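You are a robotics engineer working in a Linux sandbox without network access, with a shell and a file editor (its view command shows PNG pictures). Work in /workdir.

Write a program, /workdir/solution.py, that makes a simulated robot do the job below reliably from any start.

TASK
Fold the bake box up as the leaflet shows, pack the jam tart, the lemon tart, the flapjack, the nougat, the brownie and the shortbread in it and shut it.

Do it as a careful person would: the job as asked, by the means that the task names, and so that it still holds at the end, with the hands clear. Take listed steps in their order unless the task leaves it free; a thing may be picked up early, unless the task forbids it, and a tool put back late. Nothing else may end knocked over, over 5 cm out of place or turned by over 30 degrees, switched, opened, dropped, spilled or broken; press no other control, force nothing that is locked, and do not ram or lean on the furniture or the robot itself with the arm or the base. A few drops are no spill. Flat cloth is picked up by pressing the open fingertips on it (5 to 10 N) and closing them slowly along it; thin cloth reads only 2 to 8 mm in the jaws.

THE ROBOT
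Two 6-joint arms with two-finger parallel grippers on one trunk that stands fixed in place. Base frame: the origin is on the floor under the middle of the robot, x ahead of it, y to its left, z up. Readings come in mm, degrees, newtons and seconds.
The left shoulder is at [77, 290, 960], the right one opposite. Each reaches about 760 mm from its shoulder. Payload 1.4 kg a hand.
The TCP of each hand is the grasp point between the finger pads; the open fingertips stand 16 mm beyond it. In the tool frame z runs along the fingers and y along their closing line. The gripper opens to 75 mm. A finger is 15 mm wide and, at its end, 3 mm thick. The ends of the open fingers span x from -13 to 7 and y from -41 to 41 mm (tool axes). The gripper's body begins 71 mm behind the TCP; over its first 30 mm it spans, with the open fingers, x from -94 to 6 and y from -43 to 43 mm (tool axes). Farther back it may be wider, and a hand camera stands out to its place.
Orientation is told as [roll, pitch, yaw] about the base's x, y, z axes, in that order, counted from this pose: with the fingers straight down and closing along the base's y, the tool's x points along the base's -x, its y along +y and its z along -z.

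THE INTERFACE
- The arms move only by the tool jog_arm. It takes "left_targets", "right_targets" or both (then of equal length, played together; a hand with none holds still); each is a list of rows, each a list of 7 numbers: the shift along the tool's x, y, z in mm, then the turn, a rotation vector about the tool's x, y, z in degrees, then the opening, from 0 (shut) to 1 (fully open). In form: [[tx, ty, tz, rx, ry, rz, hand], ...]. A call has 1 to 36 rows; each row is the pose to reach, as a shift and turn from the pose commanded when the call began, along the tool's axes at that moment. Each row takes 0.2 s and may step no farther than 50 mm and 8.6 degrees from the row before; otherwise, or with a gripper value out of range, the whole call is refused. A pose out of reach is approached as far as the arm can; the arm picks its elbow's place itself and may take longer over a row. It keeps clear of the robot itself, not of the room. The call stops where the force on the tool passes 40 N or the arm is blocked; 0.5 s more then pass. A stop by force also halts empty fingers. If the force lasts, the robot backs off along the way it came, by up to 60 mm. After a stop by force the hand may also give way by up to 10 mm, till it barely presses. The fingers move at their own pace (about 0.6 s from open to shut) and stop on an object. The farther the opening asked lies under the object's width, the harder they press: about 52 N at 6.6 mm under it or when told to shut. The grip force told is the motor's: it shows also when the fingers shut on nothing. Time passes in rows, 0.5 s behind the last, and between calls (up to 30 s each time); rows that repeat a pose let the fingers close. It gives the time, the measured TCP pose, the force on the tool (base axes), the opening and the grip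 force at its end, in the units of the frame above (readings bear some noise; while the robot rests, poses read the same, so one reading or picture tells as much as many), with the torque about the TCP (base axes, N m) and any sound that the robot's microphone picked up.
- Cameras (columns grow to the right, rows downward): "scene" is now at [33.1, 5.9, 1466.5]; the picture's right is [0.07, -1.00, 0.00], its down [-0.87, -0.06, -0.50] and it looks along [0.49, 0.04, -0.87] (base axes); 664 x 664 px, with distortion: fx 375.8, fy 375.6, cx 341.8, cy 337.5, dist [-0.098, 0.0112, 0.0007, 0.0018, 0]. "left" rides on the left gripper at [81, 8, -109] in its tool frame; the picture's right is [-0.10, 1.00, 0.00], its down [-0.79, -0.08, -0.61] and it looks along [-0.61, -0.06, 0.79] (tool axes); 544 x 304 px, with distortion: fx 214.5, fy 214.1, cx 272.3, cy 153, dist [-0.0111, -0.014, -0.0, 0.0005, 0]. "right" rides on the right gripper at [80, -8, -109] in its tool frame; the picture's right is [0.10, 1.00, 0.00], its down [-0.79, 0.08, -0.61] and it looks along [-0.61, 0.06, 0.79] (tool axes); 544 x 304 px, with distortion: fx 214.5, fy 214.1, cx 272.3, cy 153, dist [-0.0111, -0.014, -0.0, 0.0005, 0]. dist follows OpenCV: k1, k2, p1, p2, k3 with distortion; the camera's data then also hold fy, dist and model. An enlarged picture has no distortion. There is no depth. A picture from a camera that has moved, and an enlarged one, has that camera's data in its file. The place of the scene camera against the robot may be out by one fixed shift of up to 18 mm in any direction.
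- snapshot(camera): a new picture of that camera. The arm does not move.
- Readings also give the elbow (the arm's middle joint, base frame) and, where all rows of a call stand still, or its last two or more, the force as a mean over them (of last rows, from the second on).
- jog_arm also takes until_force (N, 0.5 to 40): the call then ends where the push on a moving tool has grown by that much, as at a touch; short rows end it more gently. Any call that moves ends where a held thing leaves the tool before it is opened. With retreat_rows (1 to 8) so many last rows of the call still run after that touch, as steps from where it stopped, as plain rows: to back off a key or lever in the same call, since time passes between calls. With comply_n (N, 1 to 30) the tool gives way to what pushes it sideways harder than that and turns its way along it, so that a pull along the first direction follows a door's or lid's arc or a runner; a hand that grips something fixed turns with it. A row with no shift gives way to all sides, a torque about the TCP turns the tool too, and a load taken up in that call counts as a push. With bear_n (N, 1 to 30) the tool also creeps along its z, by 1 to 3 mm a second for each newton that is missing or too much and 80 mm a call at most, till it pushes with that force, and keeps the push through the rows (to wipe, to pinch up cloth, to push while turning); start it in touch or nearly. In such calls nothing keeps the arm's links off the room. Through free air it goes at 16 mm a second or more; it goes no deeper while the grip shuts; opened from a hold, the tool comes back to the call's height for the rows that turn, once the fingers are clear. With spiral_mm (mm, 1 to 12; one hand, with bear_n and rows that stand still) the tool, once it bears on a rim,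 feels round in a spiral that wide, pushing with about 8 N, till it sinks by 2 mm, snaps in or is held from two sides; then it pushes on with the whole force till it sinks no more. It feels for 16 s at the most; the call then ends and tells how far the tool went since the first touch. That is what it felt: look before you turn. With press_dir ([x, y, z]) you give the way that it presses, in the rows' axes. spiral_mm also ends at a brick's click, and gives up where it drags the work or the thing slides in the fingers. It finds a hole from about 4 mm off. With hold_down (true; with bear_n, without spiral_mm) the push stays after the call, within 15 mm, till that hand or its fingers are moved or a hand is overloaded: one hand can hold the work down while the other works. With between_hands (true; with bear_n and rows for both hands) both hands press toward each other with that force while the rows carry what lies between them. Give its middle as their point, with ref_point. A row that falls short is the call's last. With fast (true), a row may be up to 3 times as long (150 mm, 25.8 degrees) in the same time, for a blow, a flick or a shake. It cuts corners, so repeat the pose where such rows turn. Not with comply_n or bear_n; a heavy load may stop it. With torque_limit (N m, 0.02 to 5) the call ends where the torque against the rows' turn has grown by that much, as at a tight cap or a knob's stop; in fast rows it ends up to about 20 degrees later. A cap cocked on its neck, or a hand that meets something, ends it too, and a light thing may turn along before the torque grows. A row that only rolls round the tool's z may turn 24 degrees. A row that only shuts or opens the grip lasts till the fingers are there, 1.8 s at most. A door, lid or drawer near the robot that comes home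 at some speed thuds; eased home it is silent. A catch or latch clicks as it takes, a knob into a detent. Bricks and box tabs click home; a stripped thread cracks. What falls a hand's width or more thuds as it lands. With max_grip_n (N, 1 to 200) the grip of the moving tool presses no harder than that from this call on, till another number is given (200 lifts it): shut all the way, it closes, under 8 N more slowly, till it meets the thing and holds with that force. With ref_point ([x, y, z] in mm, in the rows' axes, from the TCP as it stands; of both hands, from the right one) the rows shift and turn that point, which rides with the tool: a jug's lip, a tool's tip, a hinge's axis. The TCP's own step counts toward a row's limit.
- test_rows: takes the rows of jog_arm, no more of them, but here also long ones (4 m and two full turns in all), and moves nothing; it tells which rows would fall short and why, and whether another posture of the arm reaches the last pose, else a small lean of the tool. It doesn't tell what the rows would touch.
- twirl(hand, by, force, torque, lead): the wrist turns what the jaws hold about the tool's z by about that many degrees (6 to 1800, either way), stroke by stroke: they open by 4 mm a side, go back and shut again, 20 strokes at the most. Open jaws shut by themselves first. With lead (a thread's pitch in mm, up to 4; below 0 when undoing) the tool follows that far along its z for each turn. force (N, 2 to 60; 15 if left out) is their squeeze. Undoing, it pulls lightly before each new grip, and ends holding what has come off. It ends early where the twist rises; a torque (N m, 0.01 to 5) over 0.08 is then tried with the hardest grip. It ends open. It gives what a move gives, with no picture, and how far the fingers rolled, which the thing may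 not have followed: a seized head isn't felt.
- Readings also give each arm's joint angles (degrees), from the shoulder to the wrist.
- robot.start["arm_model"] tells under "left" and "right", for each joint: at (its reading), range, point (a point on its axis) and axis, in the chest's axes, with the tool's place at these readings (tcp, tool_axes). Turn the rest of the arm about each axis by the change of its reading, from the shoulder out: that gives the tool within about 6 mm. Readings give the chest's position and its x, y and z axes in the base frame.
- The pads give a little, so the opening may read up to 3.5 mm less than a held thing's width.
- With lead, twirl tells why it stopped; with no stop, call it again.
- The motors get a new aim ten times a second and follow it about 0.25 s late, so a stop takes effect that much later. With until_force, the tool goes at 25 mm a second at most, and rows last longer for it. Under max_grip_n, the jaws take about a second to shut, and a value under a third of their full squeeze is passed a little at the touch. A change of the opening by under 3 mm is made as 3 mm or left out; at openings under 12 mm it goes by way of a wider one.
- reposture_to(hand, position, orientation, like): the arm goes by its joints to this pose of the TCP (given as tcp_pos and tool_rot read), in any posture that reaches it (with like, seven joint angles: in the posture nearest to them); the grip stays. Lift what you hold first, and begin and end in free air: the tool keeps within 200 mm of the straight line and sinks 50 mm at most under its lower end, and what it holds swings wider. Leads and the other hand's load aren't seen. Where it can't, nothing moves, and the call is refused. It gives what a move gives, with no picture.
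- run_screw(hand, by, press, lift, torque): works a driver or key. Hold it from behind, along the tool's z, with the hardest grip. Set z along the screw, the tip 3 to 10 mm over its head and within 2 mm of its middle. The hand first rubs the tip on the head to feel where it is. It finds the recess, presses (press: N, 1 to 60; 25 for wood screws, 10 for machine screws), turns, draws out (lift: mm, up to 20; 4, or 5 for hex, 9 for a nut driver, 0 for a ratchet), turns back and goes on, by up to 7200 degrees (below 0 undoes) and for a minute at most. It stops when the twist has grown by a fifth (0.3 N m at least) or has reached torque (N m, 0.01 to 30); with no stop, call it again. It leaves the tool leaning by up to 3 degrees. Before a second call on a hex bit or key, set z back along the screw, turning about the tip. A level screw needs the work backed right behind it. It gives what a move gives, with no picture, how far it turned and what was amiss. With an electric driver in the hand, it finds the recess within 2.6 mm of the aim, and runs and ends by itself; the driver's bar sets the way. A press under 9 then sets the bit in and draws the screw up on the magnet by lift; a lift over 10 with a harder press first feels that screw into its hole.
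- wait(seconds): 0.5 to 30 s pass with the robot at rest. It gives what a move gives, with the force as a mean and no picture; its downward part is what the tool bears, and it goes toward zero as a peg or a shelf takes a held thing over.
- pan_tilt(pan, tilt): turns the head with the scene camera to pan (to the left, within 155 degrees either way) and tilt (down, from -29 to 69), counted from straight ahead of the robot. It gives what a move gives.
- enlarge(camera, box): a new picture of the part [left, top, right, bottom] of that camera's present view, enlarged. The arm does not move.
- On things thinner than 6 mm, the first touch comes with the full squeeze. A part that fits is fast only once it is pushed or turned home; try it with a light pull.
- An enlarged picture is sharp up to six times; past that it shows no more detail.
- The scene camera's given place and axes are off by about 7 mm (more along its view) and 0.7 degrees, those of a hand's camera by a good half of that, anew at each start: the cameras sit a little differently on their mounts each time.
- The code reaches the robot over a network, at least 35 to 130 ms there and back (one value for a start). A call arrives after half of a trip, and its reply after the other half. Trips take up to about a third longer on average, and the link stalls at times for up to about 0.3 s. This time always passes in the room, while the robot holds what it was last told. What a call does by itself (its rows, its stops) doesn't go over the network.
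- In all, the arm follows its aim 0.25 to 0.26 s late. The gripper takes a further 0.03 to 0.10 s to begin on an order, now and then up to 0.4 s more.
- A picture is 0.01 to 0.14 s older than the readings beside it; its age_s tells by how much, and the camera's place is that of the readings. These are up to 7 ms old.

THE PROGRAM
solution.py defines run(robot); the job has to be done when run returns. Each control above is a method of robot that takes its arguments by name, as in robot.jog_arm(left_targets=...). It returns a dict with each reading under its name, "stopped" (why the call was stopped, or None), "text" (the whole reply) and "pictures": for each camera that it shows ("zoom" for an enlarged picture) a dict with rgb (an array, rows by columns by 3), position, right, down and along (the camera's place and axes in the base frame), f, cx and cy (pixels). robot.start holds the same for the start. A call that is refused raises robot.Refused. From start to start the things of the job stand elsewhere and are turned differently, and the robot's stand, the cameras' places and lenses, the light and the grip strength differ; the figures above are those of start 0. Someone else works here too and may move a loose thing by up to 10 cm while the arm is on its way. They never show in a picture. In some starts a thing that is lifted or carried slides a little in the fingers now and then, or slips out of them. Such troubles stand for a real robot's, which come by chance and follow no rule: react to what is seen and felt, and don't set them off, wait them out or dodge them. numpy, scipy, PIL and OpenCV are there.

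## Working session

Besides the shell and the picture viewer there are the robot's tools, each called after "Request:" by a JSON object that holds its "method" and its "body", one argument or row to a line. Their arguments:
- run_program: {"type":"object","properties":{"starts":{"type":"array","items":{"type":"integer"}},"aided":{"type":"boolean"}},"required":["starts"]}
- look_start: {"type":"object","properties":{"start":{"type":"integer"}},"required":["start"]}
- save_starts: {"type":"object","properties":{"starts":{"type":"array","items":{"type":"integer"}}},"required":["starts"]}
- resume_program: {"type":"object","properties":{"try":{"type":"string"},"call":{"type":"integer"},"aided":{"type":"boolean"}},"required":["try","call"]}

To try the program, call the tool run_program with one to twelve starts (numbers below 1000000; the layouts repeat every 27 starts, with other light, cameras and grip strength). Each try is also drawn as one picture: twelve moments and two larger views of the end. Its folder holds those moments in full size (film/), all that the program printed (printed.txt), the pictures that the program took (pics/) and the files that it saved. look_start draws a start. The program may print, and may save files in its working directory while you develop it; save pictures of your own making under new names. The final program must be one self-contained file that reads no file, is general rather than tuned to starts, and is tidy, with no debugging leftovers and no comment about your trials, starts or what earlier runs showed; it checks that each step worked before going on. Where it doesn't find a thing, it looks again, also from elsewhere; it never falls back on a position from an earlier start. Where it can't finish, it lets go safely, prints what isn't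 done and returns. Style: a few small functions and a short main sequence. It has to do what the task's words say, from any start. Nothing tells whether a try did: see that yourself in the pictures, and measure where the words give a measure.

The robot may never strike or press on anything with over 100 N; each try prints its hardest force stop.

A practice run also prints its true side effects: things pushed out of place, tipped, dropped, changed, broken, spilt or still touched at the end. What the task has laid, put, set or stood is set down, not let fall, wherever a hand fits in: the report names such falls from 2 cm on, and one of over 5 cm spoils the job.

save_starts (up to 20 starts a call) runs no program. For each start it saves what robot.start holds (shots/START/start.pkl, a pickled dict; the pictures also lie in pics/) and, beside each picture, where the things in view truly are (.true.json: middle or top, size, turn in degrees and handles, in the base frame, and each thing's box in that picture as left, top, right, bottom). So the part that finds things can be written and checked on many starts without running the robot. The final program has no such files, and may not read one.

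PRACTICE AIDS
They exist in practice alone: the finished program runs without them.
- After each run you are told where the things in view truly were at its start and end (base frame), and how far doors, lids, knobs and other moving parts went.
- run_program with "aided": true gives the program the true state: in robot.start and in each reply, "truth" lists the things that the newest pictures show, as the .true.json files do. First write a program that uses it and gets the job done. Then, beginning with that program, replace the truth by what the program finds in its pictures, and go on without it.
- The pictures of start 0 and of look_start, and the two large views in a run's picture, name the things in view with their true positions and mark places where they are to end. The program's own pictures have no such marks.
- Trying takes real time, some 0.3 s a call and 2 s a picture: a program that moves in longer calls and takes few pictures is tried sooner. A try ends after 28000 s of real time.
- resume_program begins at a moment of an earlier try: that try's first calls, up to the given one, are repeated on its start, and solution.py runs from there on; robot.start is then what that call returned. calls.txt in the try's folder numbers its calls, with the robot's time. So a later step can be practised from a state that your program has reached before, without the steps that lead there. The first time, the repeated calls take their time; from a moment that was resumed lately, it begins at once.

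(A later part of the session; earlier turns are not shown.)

```bash
cd /workdir; ls; ls src; wc -l src/*; cat mk.sh; cat dev.py; cat solution.py
```

```text
__pycache__
core.py
dev.py
lib.py
mk.sh
mont.py
my
pics
runs
shots
solution.py
src
start0
vis.py
a_arm.py
b_box.py
c_see.py
d_plan.py
e_fold.py
h_job.py
  275 src/a_arm.py
   88 src/b_box.py
  164 src/c_see.py
  118 src/d_plan.py
  194 src/e_fold.py
   57 src/h_job.py
  896 total
#!/bin/bash
cd /workdir; cat src/[a-y]_*.py > core.py
import core
from core import *
import pickle,os
np.set_printoptions(precision=1, suppress=True, linewidth=200)
ZERO={18:{'left':[-0.6,0.6,-0.6,0.7,0.8,4.5],'right':[0.75,-0.9,1.65,-2.4,-0.75,0.35]},2:{'left':[0,2.2,-1.3,1.9,2,.1],'right':[-.8,1.5,-.8,.7,1.7,.4]}}
def truth(r): return {t['name']: t for t in r.get('truth', [])}
def tangles(r): return {n[9:]: t['now'] for n, t in truth(r).items() if 'now' in t}
SHORT={n:''.join(w[0] for w in n.split()).upper() for n in PANELS}; SHORT['lid']='LID'
class D: job=None; last={}; place=None; n=0
def note(tag,h=None):
    A=D.job.arms; an=tangles(A.reply); t=truth(A.reply)
    ch=' '.join('%s %.0f'%(SHORT[n],a) for n,a in an.items() if abs(a-D.last.get(n,0))>1.5)
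    D.last.update({n:a for n,a in an.items() if abs(a-D.last.get(n,0))>1.5})
    pl=''
    if 'bake box' in t:
        b=t['bake box']; p=np.array([*b['centre'][:2],b['yaw'],b['tilt']])
        if D.place is None or np.abs(p-D.place).max()>1.5: D.place=p; pl=str(p.astype(int))
    snd=[l for l in A.reply['text'].split('\n') if 'sound' in l or 'hear' in l or 'click' in l]
    print('%3.0f'%A.reply['time_s'],tag,ch,pl,'' if h is None else 'g %.1f f %.0f'%(A.gap(h),A.reply[h+'_finger_force']),*snd,flush=True)
core.note=note
def true_box(job,r):
    t=truth(r); b=t.get('bake box')
    job.box=job.box.but(tangles(r),[*b['centre'][:2],b['yaw']] if b else None)
def true_look(job,hand=None,*names):
    r=job.robot.snapshot(camera=hand or 'scene'); true_box(job,job.arms.reply); true_box(job,r)
    pickle.dump(dict(hand=hand,names=names,reply={k:v for k,v in job.arms.reply.items() if k!='pictures'},pic={k:v for k,v in r['pictures'][hand or 'scene'].items()},place=job.box.place,angles=job.box.angles),open('look%03d.pkl'%D.n,'wb')); D.n+=1
    A=job.arms; g=getattr(A,'goal',None); A.goal=None
    note('  look'+(' %s'%(A.pose(hand).p-g.p) if g and hand else ''))
def begin(robot,layout=None):
    if 'left_tcp_pos' not in robot.start: robot.start=robot.wait(seconds=.5)
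    job=D.job=Job(robot); job.box=Box([0,0,0]); true_box(job,robot.start)
    if layout is None: layout=18 if job.box.place[2]<-60 else 2
    job.arms.zero={h:np.array(ZERO[layout][h]) for h in HANDS}
    tray,edge={18:((346,-129,179),195),2:((414,-180,-143),245)}[layout]
    def floor(p):
        d=np.abs((p-tray[:2])@turn(UP,tray[2])[:2,:2])-[85,120]
        return np.minimum(np.minimum(np.linalg.norm(np.maximum(d,0),axis=-1)-25,p[...,0]-edge+10),720-p[...,0])
    job.floor=floor; Job.look=true_look
    return job
def zoom(job,u=0,v=0,r=170):
    import lib
    if not hasattr(zoom,'sc'): zoom.sc=job.robot.snapshot(camera='scene')['pictures']['scene']
    return lib.zoom(job.robot,zoom.sc,job.box.at(u,v,20),r)
import sys; sys.path.insert(0,'/workdir')
from dev import *
def run(robot):
    job=begin(robot,18); A=job.arms
    job.box=Box([385,210,19],{'front wall': 44, 'wall top': 28, 'left side': 82, 'left front ear': 79, 'left back ear': 90, 'right side': 79, 'right front ear': 83, 'right back ear': 89})
    A.park(*HANDS)
    try:
        square_side(job,'left side'); square_side(job,'right side')
        hand,style,pin=job.stage(roll_work(job.box))
        job.hold(other(hand),pin)
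        jaws=Jaws(job.box,'front wall',*style); way=roll_way(jaws); off=30*UP+25*jaws.out
        A.travel(hand,way[0].shifted(off),100); job.look(hand)
        jaws=Jaws(job.box,'front wall',*style); way=roll_way(jaws)
        A.move(hand,[way[0].shifted(off),way[0]],12,max_grip_n=30); note('down',hand); x=np.zeros(6)
        for k in range(1,13):
            x=A.follow(hand,way[k:k+1],10,x); e=A.pose(hand).finger(-style[0])-way[k].finger(-style[0])
            pts,ax,p,R=chain(hand,A.joints(hand)); F=np.linalg.lstsq(np.cross(ax,way[k].point-pts),np.radians(x)*STIFFNESS,rcond=None)[0]+way[k].force
            note('%d g%.0f e %.0f %.0f F %.0f %.0f'%(k,way[k].gap,-e@jaws.out,e[2],-F@jaws.out,-F[2]),hand)
            if k in (3,6,8,10,12): zoom(job,0,-70,110)
            if e[2]>18: break
        P=way[-1]; P.gap=3
        if 6<A.gap(hand)<25:
          for F in (20,40):
            A.move(hand,[P]*6,max_grip_n=F); note('pinch',hand); robot.snapshot(camera=hand)
        g=min(75,A.gap(hand)+25)
        A.move(hand,[way[k].shifted(0*UP,g)]*4+[way[k].shifted(60*UP,g)],12); note('off',hand)
    except Trouble as e: print(e)
    job.clear(*HANDS); job.look(None); zoom(job)
```

```bash
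cd /workdir; cat src/a_arm.py src/b_box.py
```

```text
import copy
import itertools

import cv2
import numpy as np
from scipy.ndimage import gaussian_filter, map_coordinates
from scipy.optimize import least_squares
from scipy.spatial import ConvexHull
from scipy.spatial.distance import cdist
from scipy.spatial.transform import Rotation

# Lengths are in mm, angles in degrees, forces in newtons.
HANDS = ('left', 'right')
SHOULDER = {'left': np.array([60, 300, 960.0]), 'right': np.array([60, -300, 960.0])}
LIMITS = np.array([[-140, -88, 14, -88, -88, -118], [140, 118, 175, 88, 88, 118]])
STIFFNESS = np.array([80, 80, 80, 10, 10, 10]) * 1000.0
LEVERS = np.array([400, 400, 350, 220, 170, 60])
FRICTION = np.array([0.17, 0.45, 0.4, 0.3, 0.27, 0.25])
DOWN = np.diag([-1.0, 1.0, -1.0])
X, Y, UP = np.eye(3)
TIP = np.array([-2, 0, 15.5])
TABLE, CARD = 740.0, 2.8


class Trouble(Exception):
    """The job cannot go on."""


def other(hand):
    return HANDS[hand == 'left']


def unit(v):
    return v / np.linalg.norm(v, axis=-1, keepdims=True)


def turn(axis, angle):
    """The rotation matrices about an axis, for one angle or an array of them."""
    x, y, z = axis
    K = np.array([[0, -z, y], [z, 0, -x], [-y, x, 0]]) / np.sqrt(x * x + y * y + z * z)
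    a = np.radians(angle)[..., None, None]
    return np.eye(3) + np.sin(a) * K + (1 - np.cos(a)) * (K @ K)


def spun(vector):
    return Rotation.from_rotvec(vector, degrees=True).as_matrix()


def spin_of(R):
    return Rotation.from_matrix(R).as_rotvec(degrees=True)


def polar(a, b, angle):
    return a * np.cos(np.radians(angle)) + b * np.sin(np.radians(angle))


def aim(azimuth, tilt, roll):
    """The fingers point down, lean by tilt toward azimuth, and are rolled about themselves."""
    return turn(UP, azimuth) @ turn(-Y, tilt) @ turn(UP, roll) @ DOWN


def chain(hand, q):
    """The joints' places and axes, the TCP and the tool's axes at these joint angles."""
    p, R, points, axes = SHOULDER[hand], np.eye(3), [], []
    for axis, angle, link in zip((UP, Y, Y, Y, UP, X), q - [0, 0, 90, 0, 0, 0],
                                 ((20, 0, 0), (0, 0, 264), (245, 0, 60), (74, 0, 0), (0, 0, 0), (166.3, 0, -44))):
        points.append(p)
        axes.append(R @ axis)
        R = R @ turn(axis, angle)
        p = p + R @ link
    return np.array(points), np.array(axes), p, R @ turn(Y, 90)


def forward(hand, q):
    return chain(hand, q)[2:]


def inverse(hand, p, R):
    """The joint angles of tool poses, and how many degrees each pose keeps from the nearest limit."""
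    w = p - 166.3 * R[..., 2] - 44 * R[..., 0] - SHOULDER[hand]
    azimuth = np.degrees(np.arctan2(w[..., 1], w[..., 0]))
    R = turn(UP, -azimuth) @ R
    yaw = np.degrees(np.arcsin(np.clip(R[..., 1, 2], -1, 1)))
    pitch = np.arctan2(-R[..., 0, 2], -R[..., 2, 2]) + np.pi / 2
    r, h = np.hypot(w[..., 0], w[..., 1]) - 20 - 74 * np.cos(pitch), w[..., 2] + 74 * np.sin(pitch)
    d, a, b = np.hypot(r, h), 264.0, 252.2
    shoulder = 90 - np.degrees(np.arctan2(h, r) + np.arccos(np.clip((a * a + d * d - b * b) / (2 * a * d), -1, 1)))
    elbow = 193.76 - np.degrees(np.arccos(np.clip((a * a + b * b - d * d) / (2 * a * b), -1, 1)))
    pitch = np.degrees(pitch)
    M = np.swapaxes(turn(Y, pitch) @ turn(UP, yaw) @ turn(Y, 90), -1, -2) @ R
    roll = np.degrees(np.arctan2(M[..., 1, 0], M[..., 0, 0]))
    q = np.stack([azimuth, shoulder, elbow, pitch - shoulder - elbow + 90, yaw, roll], -1)
    return q, np.minimum(np.minimum(q - LIMITS[0], LIMITS[1] - q).min(-1), a + b - d)


class Pose:
    """A hand's true pose and opening, with the force that it is to exert at a point."""

    def __init__(self, point, R, gap, force=(0, 0, 0), tool_point=TIP):
        self.point, self.R, self.gap, self.force = np.array(point, float), R, gap, np.array(force, float)
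        self.p, self.extra = self.point - R @ tool_point, np.zeros(6)

    def shifted(self, by, gap=None):
        return Pose(self.p + self.R @ TIP + by, self.R, self.gap if gap is None else gap)

    def finger(self, sign):
        return self.p + self.R @ (TIP + sign * self.gap / 2 * Y)

    def hull(self):
        """Points all over the hand and its camera."""
        return (HAND + self.gap / 2 * np.outer(FINGER_SIDE, Y)) @ self.R.T + self.p


def hand_shape():
    """Points on the shut hand in the tool's axes, and the way each goes as it opens."""
    points = []
    for z, x0, thick in ((15.5, -8, 3.5), (5, -15, 5), (-5, -22, 7), (-17, -31, 10), (-30, -42, 14), (-42, -52, 19), (-55, -68, 25)):
        points += [(x, s * y, z, s) for x in np.linspace(x0, 5, 2 - x0 // 20) for s in (-1, 1) for y in (0, thick)]
    points += [(x, y, z, 0) for x in np.linspace(-94, 6, 5) for y in np.linspace(-55, 55, 5) for z in (-72, -100)]
    points += [(-44 + 32 * np.cos(a), 32 * np.sin(a), z, 0) for a in np.arange(6) * np.pi / 3 for z in (-130, -160, -190)]
    points += [(88 + x, y, -118 + z, 0) for x in (-17, 17) for y in (-22, 22) for z in (-17, 17)]
    points += [(x, 0, -149 + 0.3 * x, 0) for x in (10, 40)]
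    return np.array(points)[:, :3], np.array(points)[:, 3]


HAND, FINGER_SIDE = hand_shape()
CORNERS = np.array([*itertools.product((-94, 6), (-55, 55), (-72, -100)), *itertools.product([105], (-22, 22), (-101, -135)), TIP])


def arm_balls(hand, poses):
    """Balls (x, y, z, radius) that cover the arm and its hand in these poses."""
    balls = []
    for pose in poses:
        joints = chain(hand, inverse(hand, pose.p, pose.R)[0])[0]
        line = np.vstack([np.linspace(joints[1], joints[2], 5), np.linspace(joints[2], joints[3], 6), joints[4]])
        balls += [np.c_[line, np.full(len(line), 60)], np.c_[pose.hull(), np.full(len(HAND), 3)]]
    return np.vstack(balls)


def arm_parts(hand, pose):
    """Groups of points whose outlines cover the arm in a picture."""
    hull, joints = pose.hull(), chain(hand, inverse(hand, pose.p, pose.R)[0])[0]
    ball = 62 * np.vstack([np.eye(3), -np.eye(3), unit(np.array(list(itertools.product((-1, 1), repeat=3))))])
    links = [np.vstack([a + ball, b + ball]) for a, b in zip(joints[1:4], joints[2:5])]
    return [hull[FINGER_SIDE == 1], hull[FINGER_SIDE == -1], hull[(FINGER_SIDE == 0) & (HAND[:, 0] < 8)], hull[HAND[:, 0] > 8]] + links


def clearance(a, b):
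    return (cdist(a[:, :3], b[:, :3]) - a[:, 3:] - b[:, 3]).min()


def leeway(hand, p, R):
    """How far tool poses keep from the joints' limits and from the board that the arms stand on."""
    x, z = (R[..., k, :] @ CORNERS.T + p[..., k, None] for k in (0, 2))
    return np.minimum(inverse(hand, p, R)[1], 0.8 * np.maximum(x - 182, z - 888).min(-1))


def reach(hand, poses):
    return leeway(hand, np.array([x.p for x in poses]), np.array([x.R for x in poses])).min()


class Arms:
    """Moves the hands by true poses: it allows for the joints' zero errors and for their give under load."""

    def __init__(self, robot):
        self.robot, self.reply = robot, robot.start
        self.zero = {h: np.zeros(6) for h in HANDS}
        self.lose_track()

    def lose_track(self):
        """At the start and after a stop, only the readings tell what the arms were last told."""
        self.told = {h: (*self.read(h), self.gap(h)) for h in HANDS}
        self.trail = {h: self.joints(h) for h in HANDS}
        self.unsure = set(HANDS)

    def read(self, hand):
        R = Rotation.from_euler('xyz', self.reply[hand + '_tool_rot'], degrees=True).as_matrix() @ DOWN
        return np.array(self.reply[hand + '_tcp_pos'], float), R

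    def gap(self, hand):
        return self.reply[hand + '_finger_gap']

    def joints(self, hand):
        return inverse(hand, *self.read(hand))[0] + self.zero[hand]

    def pose(self, hand):
        p, R = forward(hand, self.joints(hand))
        return Pose(p + R @ TIP, R, self.gap(hand))

    def command(self, hand, pose):
        q = inverse(hand, pose.p, pose.R)[0]
        points, axes = chain(hand, q)[:2]
        give = np.degrees(np.cross(axes, pose.point - points) @ pose.force / STIFFNESS)
        self.trail[hand] = np.clip(self.trail[hand], q - FRICTION, q + FRICTION)
        return (*forward(hand, 2 * q - self.trail[hand] + give + pose.extra - self.zero[hand]), pose.gap)

    def move(self, hand, way, step=30.0, **options):
        """Goes through these poses, by at most step mm in a row."""
        rows, (p0, R0, g0) = [], self.told[hand]
        for p1, R1, g1 in (self.command(hand, pose) for pose in way):
            spin = spin_of(R0.T @ R1)
            low = min(p0[2], p1[2]) < TABLE + 70
            n = int(max(np.linalg.norm(p1 - p0) / min(step, 14 if low else 45), np.linalg.norm(spin) / min(8, step))) + 1
            rows += [(p0 + t * (p1 - p0), R0 @ spun(t * spin), g0 + t * (g1 - g0)) for t in np.arange(1, n + 1) / n]
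            p0, R0, g0 = p1, R1, g1
        for part in np.array_split(np.arange(len(rows)), (len(rows) + 35) // 36):
            p0, R0, _ = self.told[hand]
            targets = [[*map(float, R0.T @ (p - p0)), *map(float, spin_of(R0.T @ R)), float(np.clip(g / 75, 0, 1))]
                       for p, R, g in (rows[i] for i in part)]
            due = self.reply['time_s'] + 0.2 * len(part)
            self.reply = self.robot.jog_arm(**{hand + '_targets': targets}, **options)
            if self.reply['stopped'] or self.reply['time_s'] < due:
                self.lose_track()
                note('STOP ' + ' '.join(l for l in self.reply['text'].split('\n') if 'row' in l or 'reach' in l)[:400], hand)
                raise Trouble(f"the {hand} arm was stopped: {self.reply['stopped'] or 'its way is out of reach'}")
            self.told[hand] = rows[part[-1]]

    def follow(self, hand, way, most=8.0, extra=np.zeros(6), **options):
        """Goes pose by pose, and makes up for what the soft joints lag with up to so much more force."""
        for pose in way:
            pose.extra = extra
            self.move(hand, [pose], 14, **options)
            extra = extra + 0.8 * (inverse(hand, pose.p, pose.R)[0] - self.joints(hand))
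            extra = extra * min(1, most / np.abs(np.radians(extra) * STIFFNESS / LEVERS).max())
        return extra

    def way_to(self, hand, goal, height=130):
        """The poses that lead up, across by the joints, and down to the goal."""
        def above(pose):
            high = pose.shifted(max(0, TABLE + height - pose.point[2]) * UP)
            home = unit((SHOULDER[hand] - high.p) * [1, 1, 0])
            for _ in range(15):
                if inverse(hand, high.p, high.R)[1] < 4 and np.linalg.norm(high.p - SHOULDER[hand]) > 400:
                    high = high.shifted(10 * home)
            return high
        here = self.pose(hand)
        here.gap = self.told[hand][2]
        a, b = above(here), above(goal)
        qa, qb = inverse(hand, a.p, a.R)[0], inverse(hand, b.p, b.R)[0]
        way = [here.shifted(min(60, a.p[2] - here.p[2]) * UP), a]
        for t in np.linspace(0, 1, int(np.abs(qa - qb).max() / 7) + 2)[1:]:
            p, R = forward(hand, qa + t * (qb - qa))
            tip = p + R @ TIP
            way.append(Pose(tip + max(0, min(a.point[2], b.point[2]) - tip[2]) * UP, R, goal.gap))
        return way + [goal.shifted(min(60, b.p[2] - goal.p[2]) * UP), goal]

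    def travel(self, hand, goal, height=130):
        """Goes to the goal over the top of things, and slowly where it is low."""
        way, idle = self.way_to(hand, goal, height), arm_balls(other(hand), [self.pose(other(hand))])
        room = [clearance(arm_balls(hand, [pose]), idle) for pose in way]
        if min(room) < min(12, room[0] - 3):
            raise Trouble(f'the other arm is in the way of the {hand} one')
        self.move(hand, way, 45)
        self.goal = goal

    def park(self, *hands):
        for hand in hands:
            if np.linalg.norm(self.pose(hand).p - PARKED[hand].p) > 30:
                self.travel(hand, PARKED[hand])
            if hand in self.unsure:
                self.anchor(hand)

    def anchor(self, hand):
        """Rows count from the pose last commanded, which only an absolute move makes known."""
        p, R = self.told[hand][:2]
        self.reply = self.robot.reposture_to(hand=hand, position=p.tolist(), like=list(self.reply[hand + '_joint angles']),
                                             orientation=Rotation.from_matrix(R @ DOWN).as_euler('xyz', degrees=True).tolist())
        self.unsure.discard(hand)

    def wait(self, seconds):
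        self.reply = self.robot.wait(seconds=seconds)


PARKED = {'left': Pose([230, 470, 975], aim(20, 0, 0), 75), 'right': Pose([230, -400, 975], aim(-15, 0, 0), 75)}


def mirrored(points):
    return points + [(-u, v) for u, v in points[::-1]]


def die_line():
    """The panels of the flat blank (u to its right, v toward its lid): parent, point on the crease, way out, outline."""
    panels = {
        'base': (None, (0, 0), (0, 0), mirrored([(91.5, -76.5), (91.5, 76.5)])),
        'front wall': ('base', (0, -76.5), (0, -1), mirrored([(91.5, -123.7), (91.5, -76.5)])),
        'wall top': ('front wall', (0, -123.7), (0, -1), mirrored([(87.5, -130.4), (87.5, -123.7)])),
        'inner wall': ('wall top', (0, -130.4), (0, -1),
                       mirrored([(32, -174.3), (35, -177.5), (64, -177.5), (67, -174.3), (85, -174.3), (87.5, -130.4)])),
        'back wall': ('base', (0, 76.5), (0, 1), mirrored([(91.5, 76.5), (91.5, 123.7)])),
        'lid': ('back wall', (0, 123.7), (0, 1), mirrored([(88, 123.7), (88, 267)])),
        'lid flap': ('lid', (0, 267), (0, 1), mirrored([(81, 267), (72, 305)]))}
    for side, s in (('left', -1), ('right', 1)):
        for name, parent, at, out, outline in (
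                ('side', 'base', (91.5, 0), (1, 0), [(91.5, -73.3), (138.7, -73.3), (138.7, 73.3), (91.5, 73.3)]),
                ('front ear', side + ' side', (115.7, -73.3), (0, -1),
                 [(94.5, -132), (126, -132), (137, -111), (137, -73.3), (94.5, -73.3)]),
                ('back ear', side + ' side', (115.7, 73.3), (0, 1),
                 [(94.5, 73.3), (137, 73.3), (137, 107), (127, 126.5), (94.5, 126.5)]),
                ('lid wing', 'lid', (88, 195), (1, 0),
                 [(88, 128), (95, 130), (103, 135), (115, 151), (126, 172), (126, 245), (88, 260)])):
            panels[side + ' ' + name] = (parent, (s * at[0], at[1]), (s * out[0], out[1]), [(s * u, v) for u, v in outline[::s]])
    return {name: (parent, np.array([*at, 0.0]), np.array([*out, 0.0]), np.array(outline, float))
            for name, (parent, at, out, outline) in panels.items()}


PANELS = die_line()


class Box:
    """The blank's place (x, y, yaw) on the table and the angle of each crease."""

    def __init__(self, place, angles=None):
        self.place = np.array(place, float)
        self.angles = {name: 0.0 for name in PANELS} | (angles or {})

    def but(self, angles=None, place=None):
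        return Box(self.place if place is None else place, self.angles | (angles or {}))

    def frame(self, name):
        parent, at, out, _ = PANELS[name]
        if parent is None:
            return turn(UP, self.place[2]), np.array([*self.place[:2], TABLE + CARD / 2])
        R, t = self.frame(parent)
        fold = turn((out[1], -out[0], 0), self.angles[name])
        return R @ fold, t + R @ (at - fold @ at)

    def at(self, u, v, height=0.0):
        """The point so high over the table at these coordinates of the base."""
        R, t = self.frame('base')
        return t + R @ [u, v, height - CARD / 2]

    def crease(self, name):
        """A crease's middle, the way its flap points when unfolded, and the way it folds."""
        parent, at, out, _ = PANELS[name]
        R, t = self.frame(parent)
        return t + R @ at, R @ out, R[:, 2]

    def bend(self, name):
        """A flap's angle; the two creases of the wall top count as one."""
        return self.angles[name] + (self.angles['inner wall'] if name == 'wall top' else 0)

    def balls(self, without=()):
        """Small balls along all edges that stand up from the table."""
        points = [[0, 0, 0]]
        for name in PANELS.keys() - set(without):
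            R, t = self.frame(name)
            points += [p for p in rim(name, 10) @ R.T + t if p[2] > TABLE + 10]
        return np.c_[points, np.full(len(points), 1.5)]

    def footprint(self, names=PANELS):
        """Points along the panels' edges."""
        return np.vstack([rim(name, 40) @ self.frame(name)[0].T + self.frame(name)[1] for name in names])


def rim(name, step):
    corners = np.c_[PANELS[name][3], np.zeros(len(PANELS[name][3]))]
    return np.vstack([np.linspace(a, b, 1 + int(np.linalg.norm(a - b) / step), endpoint=False)
                      for a, b in zip(corners, np.roll(corners, 1, 0))])


def family(name):
    """A panel and all that hangs on it."""
    return [name] + [n for child in PANELS if PANELS[child][0] == name for n in family(child)]
```

```bash
cd /workdir; cat src/c_see.py src/d_plan.py
```

```text
def edge_table():
    """Points along the panels' edges and slots: their panel, place and way out, and whether the card is cut there."""
    rows = []
    slots = [np.array([(u, -66.7), (u + 35, -66.7), (u + 35, -71.6), (u, -71.6)]) for u in (-68, 33)]
    for index, outline in [(i, panel[3]) for i, panel in enumerate(PANELS.values())] + [(0, slot) for slot in slots]:
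        for a, b in zip(outline, np.roll(outline, -1, 0)):
            count, out = int(np.linalg.norm(b - a) / 6), unit(np.array([b[1] - a[1], a[0] - b[0]]))
            for point in a + np.outer((np.arange(count) + 0.5) / max(count, 1), b - a):
                beyond = [i for i, panel in enumerate(PANELS.values())
                          if cv2.pointPolygonTest(panel[3].astype('f4'), point + out, False) > 0]
                rows.append((index, (*point, 0), (*out, 0), beyond in ([], [index]), beyond == [index]))
    return [np.array(column) for column in zip(*rows)]


EDGE_PANEL, EDGE_POINT, EDGE_OUT, EDGE_CUT, EDGE_SLOT = edge_table()
CONVEX = [ConvexHull(panel[3]).equations for panel in PANELS.values()]


def edges(box):
    """The edge points of the box, their ways out and their panels' normals."""
    R, t = (np.array(x)[EDGE_PANEL] for x in zip(*map(box.frame, PANELS)))
    return (R @ EDGE_POINT[..., None])[..., 0] + t, (R @ EDGE_OUT[..., None])[..., 0], R[..., 2]


def first_hit(box, eye, points):
    """How far along the ray to each point the box is met: 1 at the point, infinite where it is missed."""
    nearest = np.full(len(points), np.inf)
    for name, sides in zip(PANELS, CONVEX):
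        R, t = box.frame(name)
        start, rays = (eye - t) @ R, (points - eye) @ R
        far = -start[2] / np.where(rays[:, 2] == 0, 1e-9, rays[:, 2])
        inside = ((start + far[:, None] * rays)[:, :2] @ sides[:, :2].T + sides[:, 2]).max(1) < 0.3
        nearest = np.where(inside & (far > 0), np.minimum(nearest, far), nearest)
    return nearest


class View:
    """A picture and its camera's true place. white is high on card and low on wood and cut edges."""

    def __init__(self, picture, eye, axes):
        self.picture, self.eye, self.axes = picture, eye, axes
        self.rgb = gaussian_filter(picture['rgb'].astype('f4'), (0.7, 0.7, 0))
        self.white = (self.rgb[..., 2] + 4) / (self.rgb[..., 0] + 35)

    def moved(self, by, pivot):
        """This view with its camera shifted by by[:3] and turned by by[3:] about the pivot."""
        view, R = copy.copy(self), spun(by[3:])
        view.eye, view.axes = pivot + by[:3] + R @ (self.eye - pivot), self.axes @ R.T
        return view

    def depth(self, points):
        return (points - self.eye) @ self.axes[2]

    def project(self, points):
        x, y, z = np.moveaxis((points - self.eye) @ self.axes.T, -1, 0)
        x, y = np.clip([x, y] / np.maximum(z, 1), -1.7, 1.7)
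        k1, k2, p1, p2, _ = self.picture.get('dist', np.zeros(5))
        r2, f = x * x + y * y, self.picture['f']
        k = 1 + k1 * r2 + k2 * r2 * r2
        x, y = x * k + 2 * p1 * x * y + p2 * (r2 + 2 * x * x), y * k + p1 * (r2 + 2 * y * y) + 2 * p2 * x * y
        return np.stack([x * f + self.picture['cx'], y * self.picture.get('fy', f) + self.picture['cy']], -1)

    def sample(self, pixels, image=None):
        return map_coordinates(self.white if image is None else image, np.moveaxis(pixels[..., ::-1], -1, 0), order=1, cval=np.nan)

    def blank_out(self, groups):
        """Leaves out what these groups of points cover."""
        mask = np.zeros(self.white.shape, 'u1')
        for points in groups:
            if np.sum(self.depth(points) > 25) > 2:
                cv2.fillConvexPoly(mask, cv2.convexHull(self.project(points[self.depth(points) > 25]).astype('i4')), 1)
        self.white = np.where(cv2.dilate(mask, np.ones((11, 11))) > 0, np.nan, self.white)


class Borders:
    """The places where a view should show white card ending, at a cut edge or against the table."""

    def __init__(self, view, box, names=PANELS, outline_only=False):
        points, outs, normals = edges(box)
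        wanted = np.isin(EDGE_PANEL, [list(PANELS).index(name) for name in names])
        index = np.tile(np.nonzero(wanted & (view.depth(points) > 40) & (outline_only <= ~EDGE_SLOT))[0], 2)
        face = np.repeat([CARD / 2, -CARD / 2], len(index) // 2)
        points, outs, normals = points[index] + face[:, None] * normals[index], outs[index], normals[index]
        far = np.linalg.norm(points - view.eye, axis=1)[:, None]
        rays, pixel = (points - view.eye) / far, far / view.picture['f']
        runs = np.cross(outs, normals)
        across = unit(np.cross(rays, runs))
        across *= np.sign(np.sum(across * (outs * -np.sum(rays * normals, 1)[:, None] + normals * np.sum(rays * outs, 1)[:, None]), 1)
                          * face)[:, None]
        cut = EDGE_CUT[index] & (-np.sum(rays * outs, 1) * CARD > 1.2 * pixel[:, 0]) & (not outline_only)
        facing = np.sum(rays * normals, 1) * face < 0
        inner, here, outer = (first_hit(box, view.eye, points + k * across) for k in (-3, 0, 4))
        keep = np.isfinite(inner) & (np.minimum(inner, here) > 1 - 14 / far[:, 0])
        keep &= np.where(EDGE_SLOT[index], face > 0, cut | (facing & np.isinf(outer)))
        self.index, self.face, self.points = index[keep], face[keep], points[keep]
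        self.pixels = view.project(self.points)
        along = unit(view.project(self.points + runs[keep]) - self.pixels + 1e-9)[:, ::-1] * [1, -1]
        self.normals = along * np.sign(np.sum(along * (view.project(self.points + across[keep]) - self.pixels), 1))[:, None]

    def at(self, box):
        points, _, normals = edges(box)
        return points[self.index] + self.face[:, None] * normals[self.index]

    def find(self, view, reach):
        """How far off the clearest drop in whiteness lies, in pixels, and how clear it is; nan where hidden."""
        steps = np.arange(-reach - 1.5, reach + 1.6, 0.5)
        profile = view.sample(self.pixels[:, None] + steps[:, None] * self.normals[:, None])
        drops, steps = profile[:, :-4] - profile[:, 4:], steps[2:-2]
        best = np.nan_to_num(drops * np.exp(-0.5 * (steps / (reach + 1)) ** 2))[:, 1:-1].argmax(1) + 1
        a, b, c = (drops[np.arange(len(best)), best + k] for k in (-1, 0, 1))
        return steps[best] + 0.25 * np.clip((a - c) / np.minimum(a - 2 * b + c, -1e-6), -2, 2), b + 0 * profile.sum(1)

    def evidence(self, view, reach=1.5):
        """For each border point in sight, from 1 where the picture shows it to -0.6 where it does not."""
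        drops = self.find(view, reach)[1]
        return np.clip(drops[np.isfinite(drops)] / 0.05 - 0.8, -0.6, 1)


def search_place(view, box, span, turn_span, step, names=PANELS):
    """The place near the box's own at which its outline fits the view best."""
    borders = Borders(view, box, names, outline_only=True)
    points, outs = borders.points[::2] - box.at(0, 0), edges(box)[1][borders.index[::2]]
    offsets = np.arange(-span, span + 0.1, step)
    shifts = np.array(list(itertools.product(offsets, offsets, [0])))
    best = (-np.inf, box.place)
    for yaw in np.arange(-turn_span, turn_span + 0.1, step / 2.5):
        R = turn(UP, yaw)
        inner, outer = (view.sample(view.project((points + k * outs) @ R.T + box.at(0, 0) + shifts[:, None])) for k in (-step, step))
        scores = np.nansum(np.clip(inner - outer, -0.15, 0.15), 1) - 2e-3 * (np.linalg.norm(shifts, axis=1) + abs(yaw))
        best = max(best, (scores.max(), box.place + shifts[scores.argmax()] + yaw * UP), key=lambda b: b[0])
    return box.but(place=best[1])


def search_angle(view, box, options):
    """Of these options for some creases' angles, the one that fits the view best."""
    names = family(next(iter(options[0])))
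    return box.but(max(options, key=lambda angles: Borders(view, box.but(angles), names).evidence(view).sum()))


def refine(view, box, pivot, slack, loose=(), names=PANELS, reaches=(6, 4, 2.5, 1.5)):
    """Fits the box's place, the loose creases and, within its slack, the camera's pose to the borders in the view."""
    def state(x):
        return view.moved(x[3:9], pivot), box.but({n: box.angles[n] + a for n, a in zip(loose, x[9:])}, box.place + x[:3])
    spread = np.r_[slack, [5] * len(loose)] + 1e-3
    x = np.zeros(len(spread))
    for reach in reaches:
        borders = Borders(*state(x), names)
        offsets, drops = borders.find(state(x)[0], reach)
        good = drops > 0.04

        def misfit(x):
            camera, model = state(x)
            errors = np.sum((camera.project(borders.at(model)) - borders.pixels) * borders.normals, 1) - offsets
            return np.r_[np.arcsinh(errors[good] * 3 / reach) * reach / 6, x / spread]
        x = least_squares(misfit, x, x_scale=spread, max_nfev=5).x
    return state(x)


def agreement(view, box, names=PANELS):
    """The share of the borders in sight that the view confirms; 0 when too few are in sight."""
    evidence = Borders(view, box, names).evidence(view)
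    return np.mean(evidence > 0) if len(evidence) > 25 else 0.0


class Jaws:
    """Poses of a hand that closes across a crease. Tilt raises the outer finger; lean and along suit the arm's reach."""

    def __init__(self, box, name, sign, lean, along):
        crease, self.out, _ = box.crease(name)
        self.sign, self.across = sign, np.cross(self.out, UP)
        self.foot = np.array([*crease[:2], TABLE]) + along * self.across
        self.level = turn(self.out, lean) @ np.column_stack([-sign * self.across, sign * self.out, -UP])
        self.sideways = self.across * (self.level[:, 2] @ self.across) / self.level[2, 2]

    def __call__(self, inward, height, tilt, gap, push=(0, 0), finger=-1, squeeze=0.0, share=0.0):
        """The inner (-1) or outer (1) fingertip lies so far inward of the crease and so high, and pushes (inward, down)."""
        pose = Pose(self.foot - inward * self.out + height * (UP + self.sideways), turn(self.across, tilt) @ self.level,
                    gap - squeeze, -push[0] * self.out - push[1] * UP, TIP + finger * self.sign * gap / 2 * Y)
        pose.point = pose.point - finger * share * gap * self.out
        return pose


def jaw_styles(alongs, leans=(-20, -10, 0, 10, 20)):
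    return {(sign, lean, along): 0.4 * abs(lean) + 0.04 * abs(along) for sign in (1, -1) for lean in leans for along in alongs}


class Work:
    """A hand's piece of work: its key poses in each style, the styles' costs, and where the other hand may hold the box."""

    def __init__(self, box, keys, styles, touched, pins=()):
        home = box.but(place=(0, 0, 0))
        walls, ways = home.balls(touched), [keys(home, *style) for style in styles]
        room = np.array([min(cdist(pose.hull(), walls[:, :3]).min() for pose in way) for way in ways])
        self.keys, self.styles, self.pins = keys, list(styles), pins
        self.costs = np.array(list(styles.values())) + 2 * np.maximum(0, 10 - room)
        self.p, self.R = np.array([[x.p for x in way] for way in ways]), np.array([[x.R for x in way] for way in ways])

    def scores(self, hand, places):
        """How well the hand can work in each style with the box at each of the places."""
        Z = turn(UP, places[:, 2])[:, None, None]
        p = (Z @ self.p[..., None])[..., 0] + places[:, None, None] * [1, 1, 0]
        return np.minimum(leeway(hand, p, Z @ self.R).min(-1), 25) - self.costs


def best_pin(hand, box, spots, busy):
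    """The best pose to press the box down with both fingertips at one of the spots (u, v), and how good it is."""
    options = [(0.3 * rank + 0.12 * abs(tilt), Pose(box.at(*spot, CARD), aim(box.place[2] + yaw, tilt, 0), 70, -22 * UP))
               for rank, spot in enumerate(spots) for yaw in range(0, 360, 30) for tilt in (0, 15, 30, 42, -20)
               if abs(spot[0]) + 35 * abs(np.sin(np.radians(yaw))) < 80]
    scores = np.minimum(leeway(hand, np.array([x.p for _, x in options]), np.array([x.R for _, x in options])), 25)
    scores -= [cost for cost, _ in options]
    walls, best = box.balls(), (-99, None)
    for i in np.argsort(-scores):
        cost, pose = options[i]
        if scores[i] <= max(best[0], -5):
            break
        score = min(scores[i], 2.5 * cdist(pose.hull(), walls[:, :3]).min() - 10 - cost)
        if score > best[0]:
            score = min(score, (clearance(arm_balls(hand, [pose]), busy) - 15) / 1.5 - cost)
            best = max(best, (score, pose), key=lambda b: b[0])
    return best


def best_plan(work, box, hand, scores):
    """The plan (score, hand, style, the other hand's pin) for the best of the styles."""
    style, score, pin = work.styles[scores.argmax()], scores.max(), None
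    if work.pins and score > 0:
        keys = work.keys(box, *style)
        holds, pin = best_pin(other(hand), box, work.pins, arm_balls(hand, keys + [keys[1].shifted(90 * UP)]))
        score = min(score, holds + 4)
    return score, hand, style, pin


def plan_here(work, box):
    return max((best_plan(work, box, hand, work.scores(hand, box.place[None])[0]) for hand in HANDS), key=lambda p: p[0])


def grip_pose(box, side, sign, lean):
    """The open hand astride a side wall."""
    return Jaws(box, side, sign, lean, 0)(-24, 22, 0, 38, finger=1)


def grip_work(box):
    sides = [side for side in ('left side', 'right side') if box.angles[side] > 70]
    styles = {(side, sign, lean): 0.15 * abs(lean) for side in sides for sign in (1, -1) for lean in (-30, -15, 0, 15, 30)}
    return Work(box, lambda *style: [grip_pose(*style)], styles, [n for side in sides for n in family(side)])


def free_places(box, floor, places):
    """Whether the box lies on the table, clear of all else, at each of the places."""
    points = box.but(place=(0, 0, 0)).footprint()
    return floor((turn(UP, places[:, 2])[:, None] @ points[..., None])[..., 0][..., :2] + places[:, None, :2]).min(1) > 0


def plan_move(work, box, floor):
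    """The best place for this work that one hand can slide the box to: (the work's score there, place, hand, grip)."""
    places = np.array(list(itertools.product(range(270, 570, 20), range(30, 400, 20), range(-130, 60, 10))), float)
    grips, shift = grip_work(box), places - box.place
    for part in (1, 0.75, 0.5):
        shift = shift[free_places(box, floor, box.place + part * shift)]
    options = []
    for shifts in np.array_split(shift, len(shift) // 150 + 1):
        places = box.place + shifts
        holds = np.array([np.min([grips.scores(hand, box.place + t * shifts) for t in (0, 0.5, 1)], 0) for hand in HANDS])
        cost = 0.012 * np.hypot(*shifts[:, :2].T) + 0.02 * np.abs(shifts[:, 2]) + np.maximum(0, 14 - holds.max((0, 2)))
        cost += 0.02 * np.hypot(*(places[:, :2] - [370, 150]).T) + 0.04 * np.abs(places[:, 2] + 15)
        for hand in HANDS:
            scores = work.scores(hand, places)
            options += [(scores[i].max() - cost[i], cost[i], places[i], hand, scores[i], holds[:, i])
                        for i in np.nonzero(holds.max((0, 2)) > 3)[0]]
    best, tried = (-99, -99, None, None, None), []
    for hope, cost, place, hand, scores, holds in sorted(options, key=lambda o: -o[0]):
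        if hope < best[0] + 2 or len(tried) > 40:
            break
        if not any(hand == h and np.abs(place - p).sum() < 45 for h, p in tried):
            tried.append((hand, place))
            score = best_plan(work, box.but(place=place), hand, scores)[0]
            which, style = np.unravel_index(holds.argmax(), holds.shape)
            best = max(best, (score - cost, score, place, HANDS[which], grips.styles[style]), key=lambda b: b[0])
    return best[1:]
```

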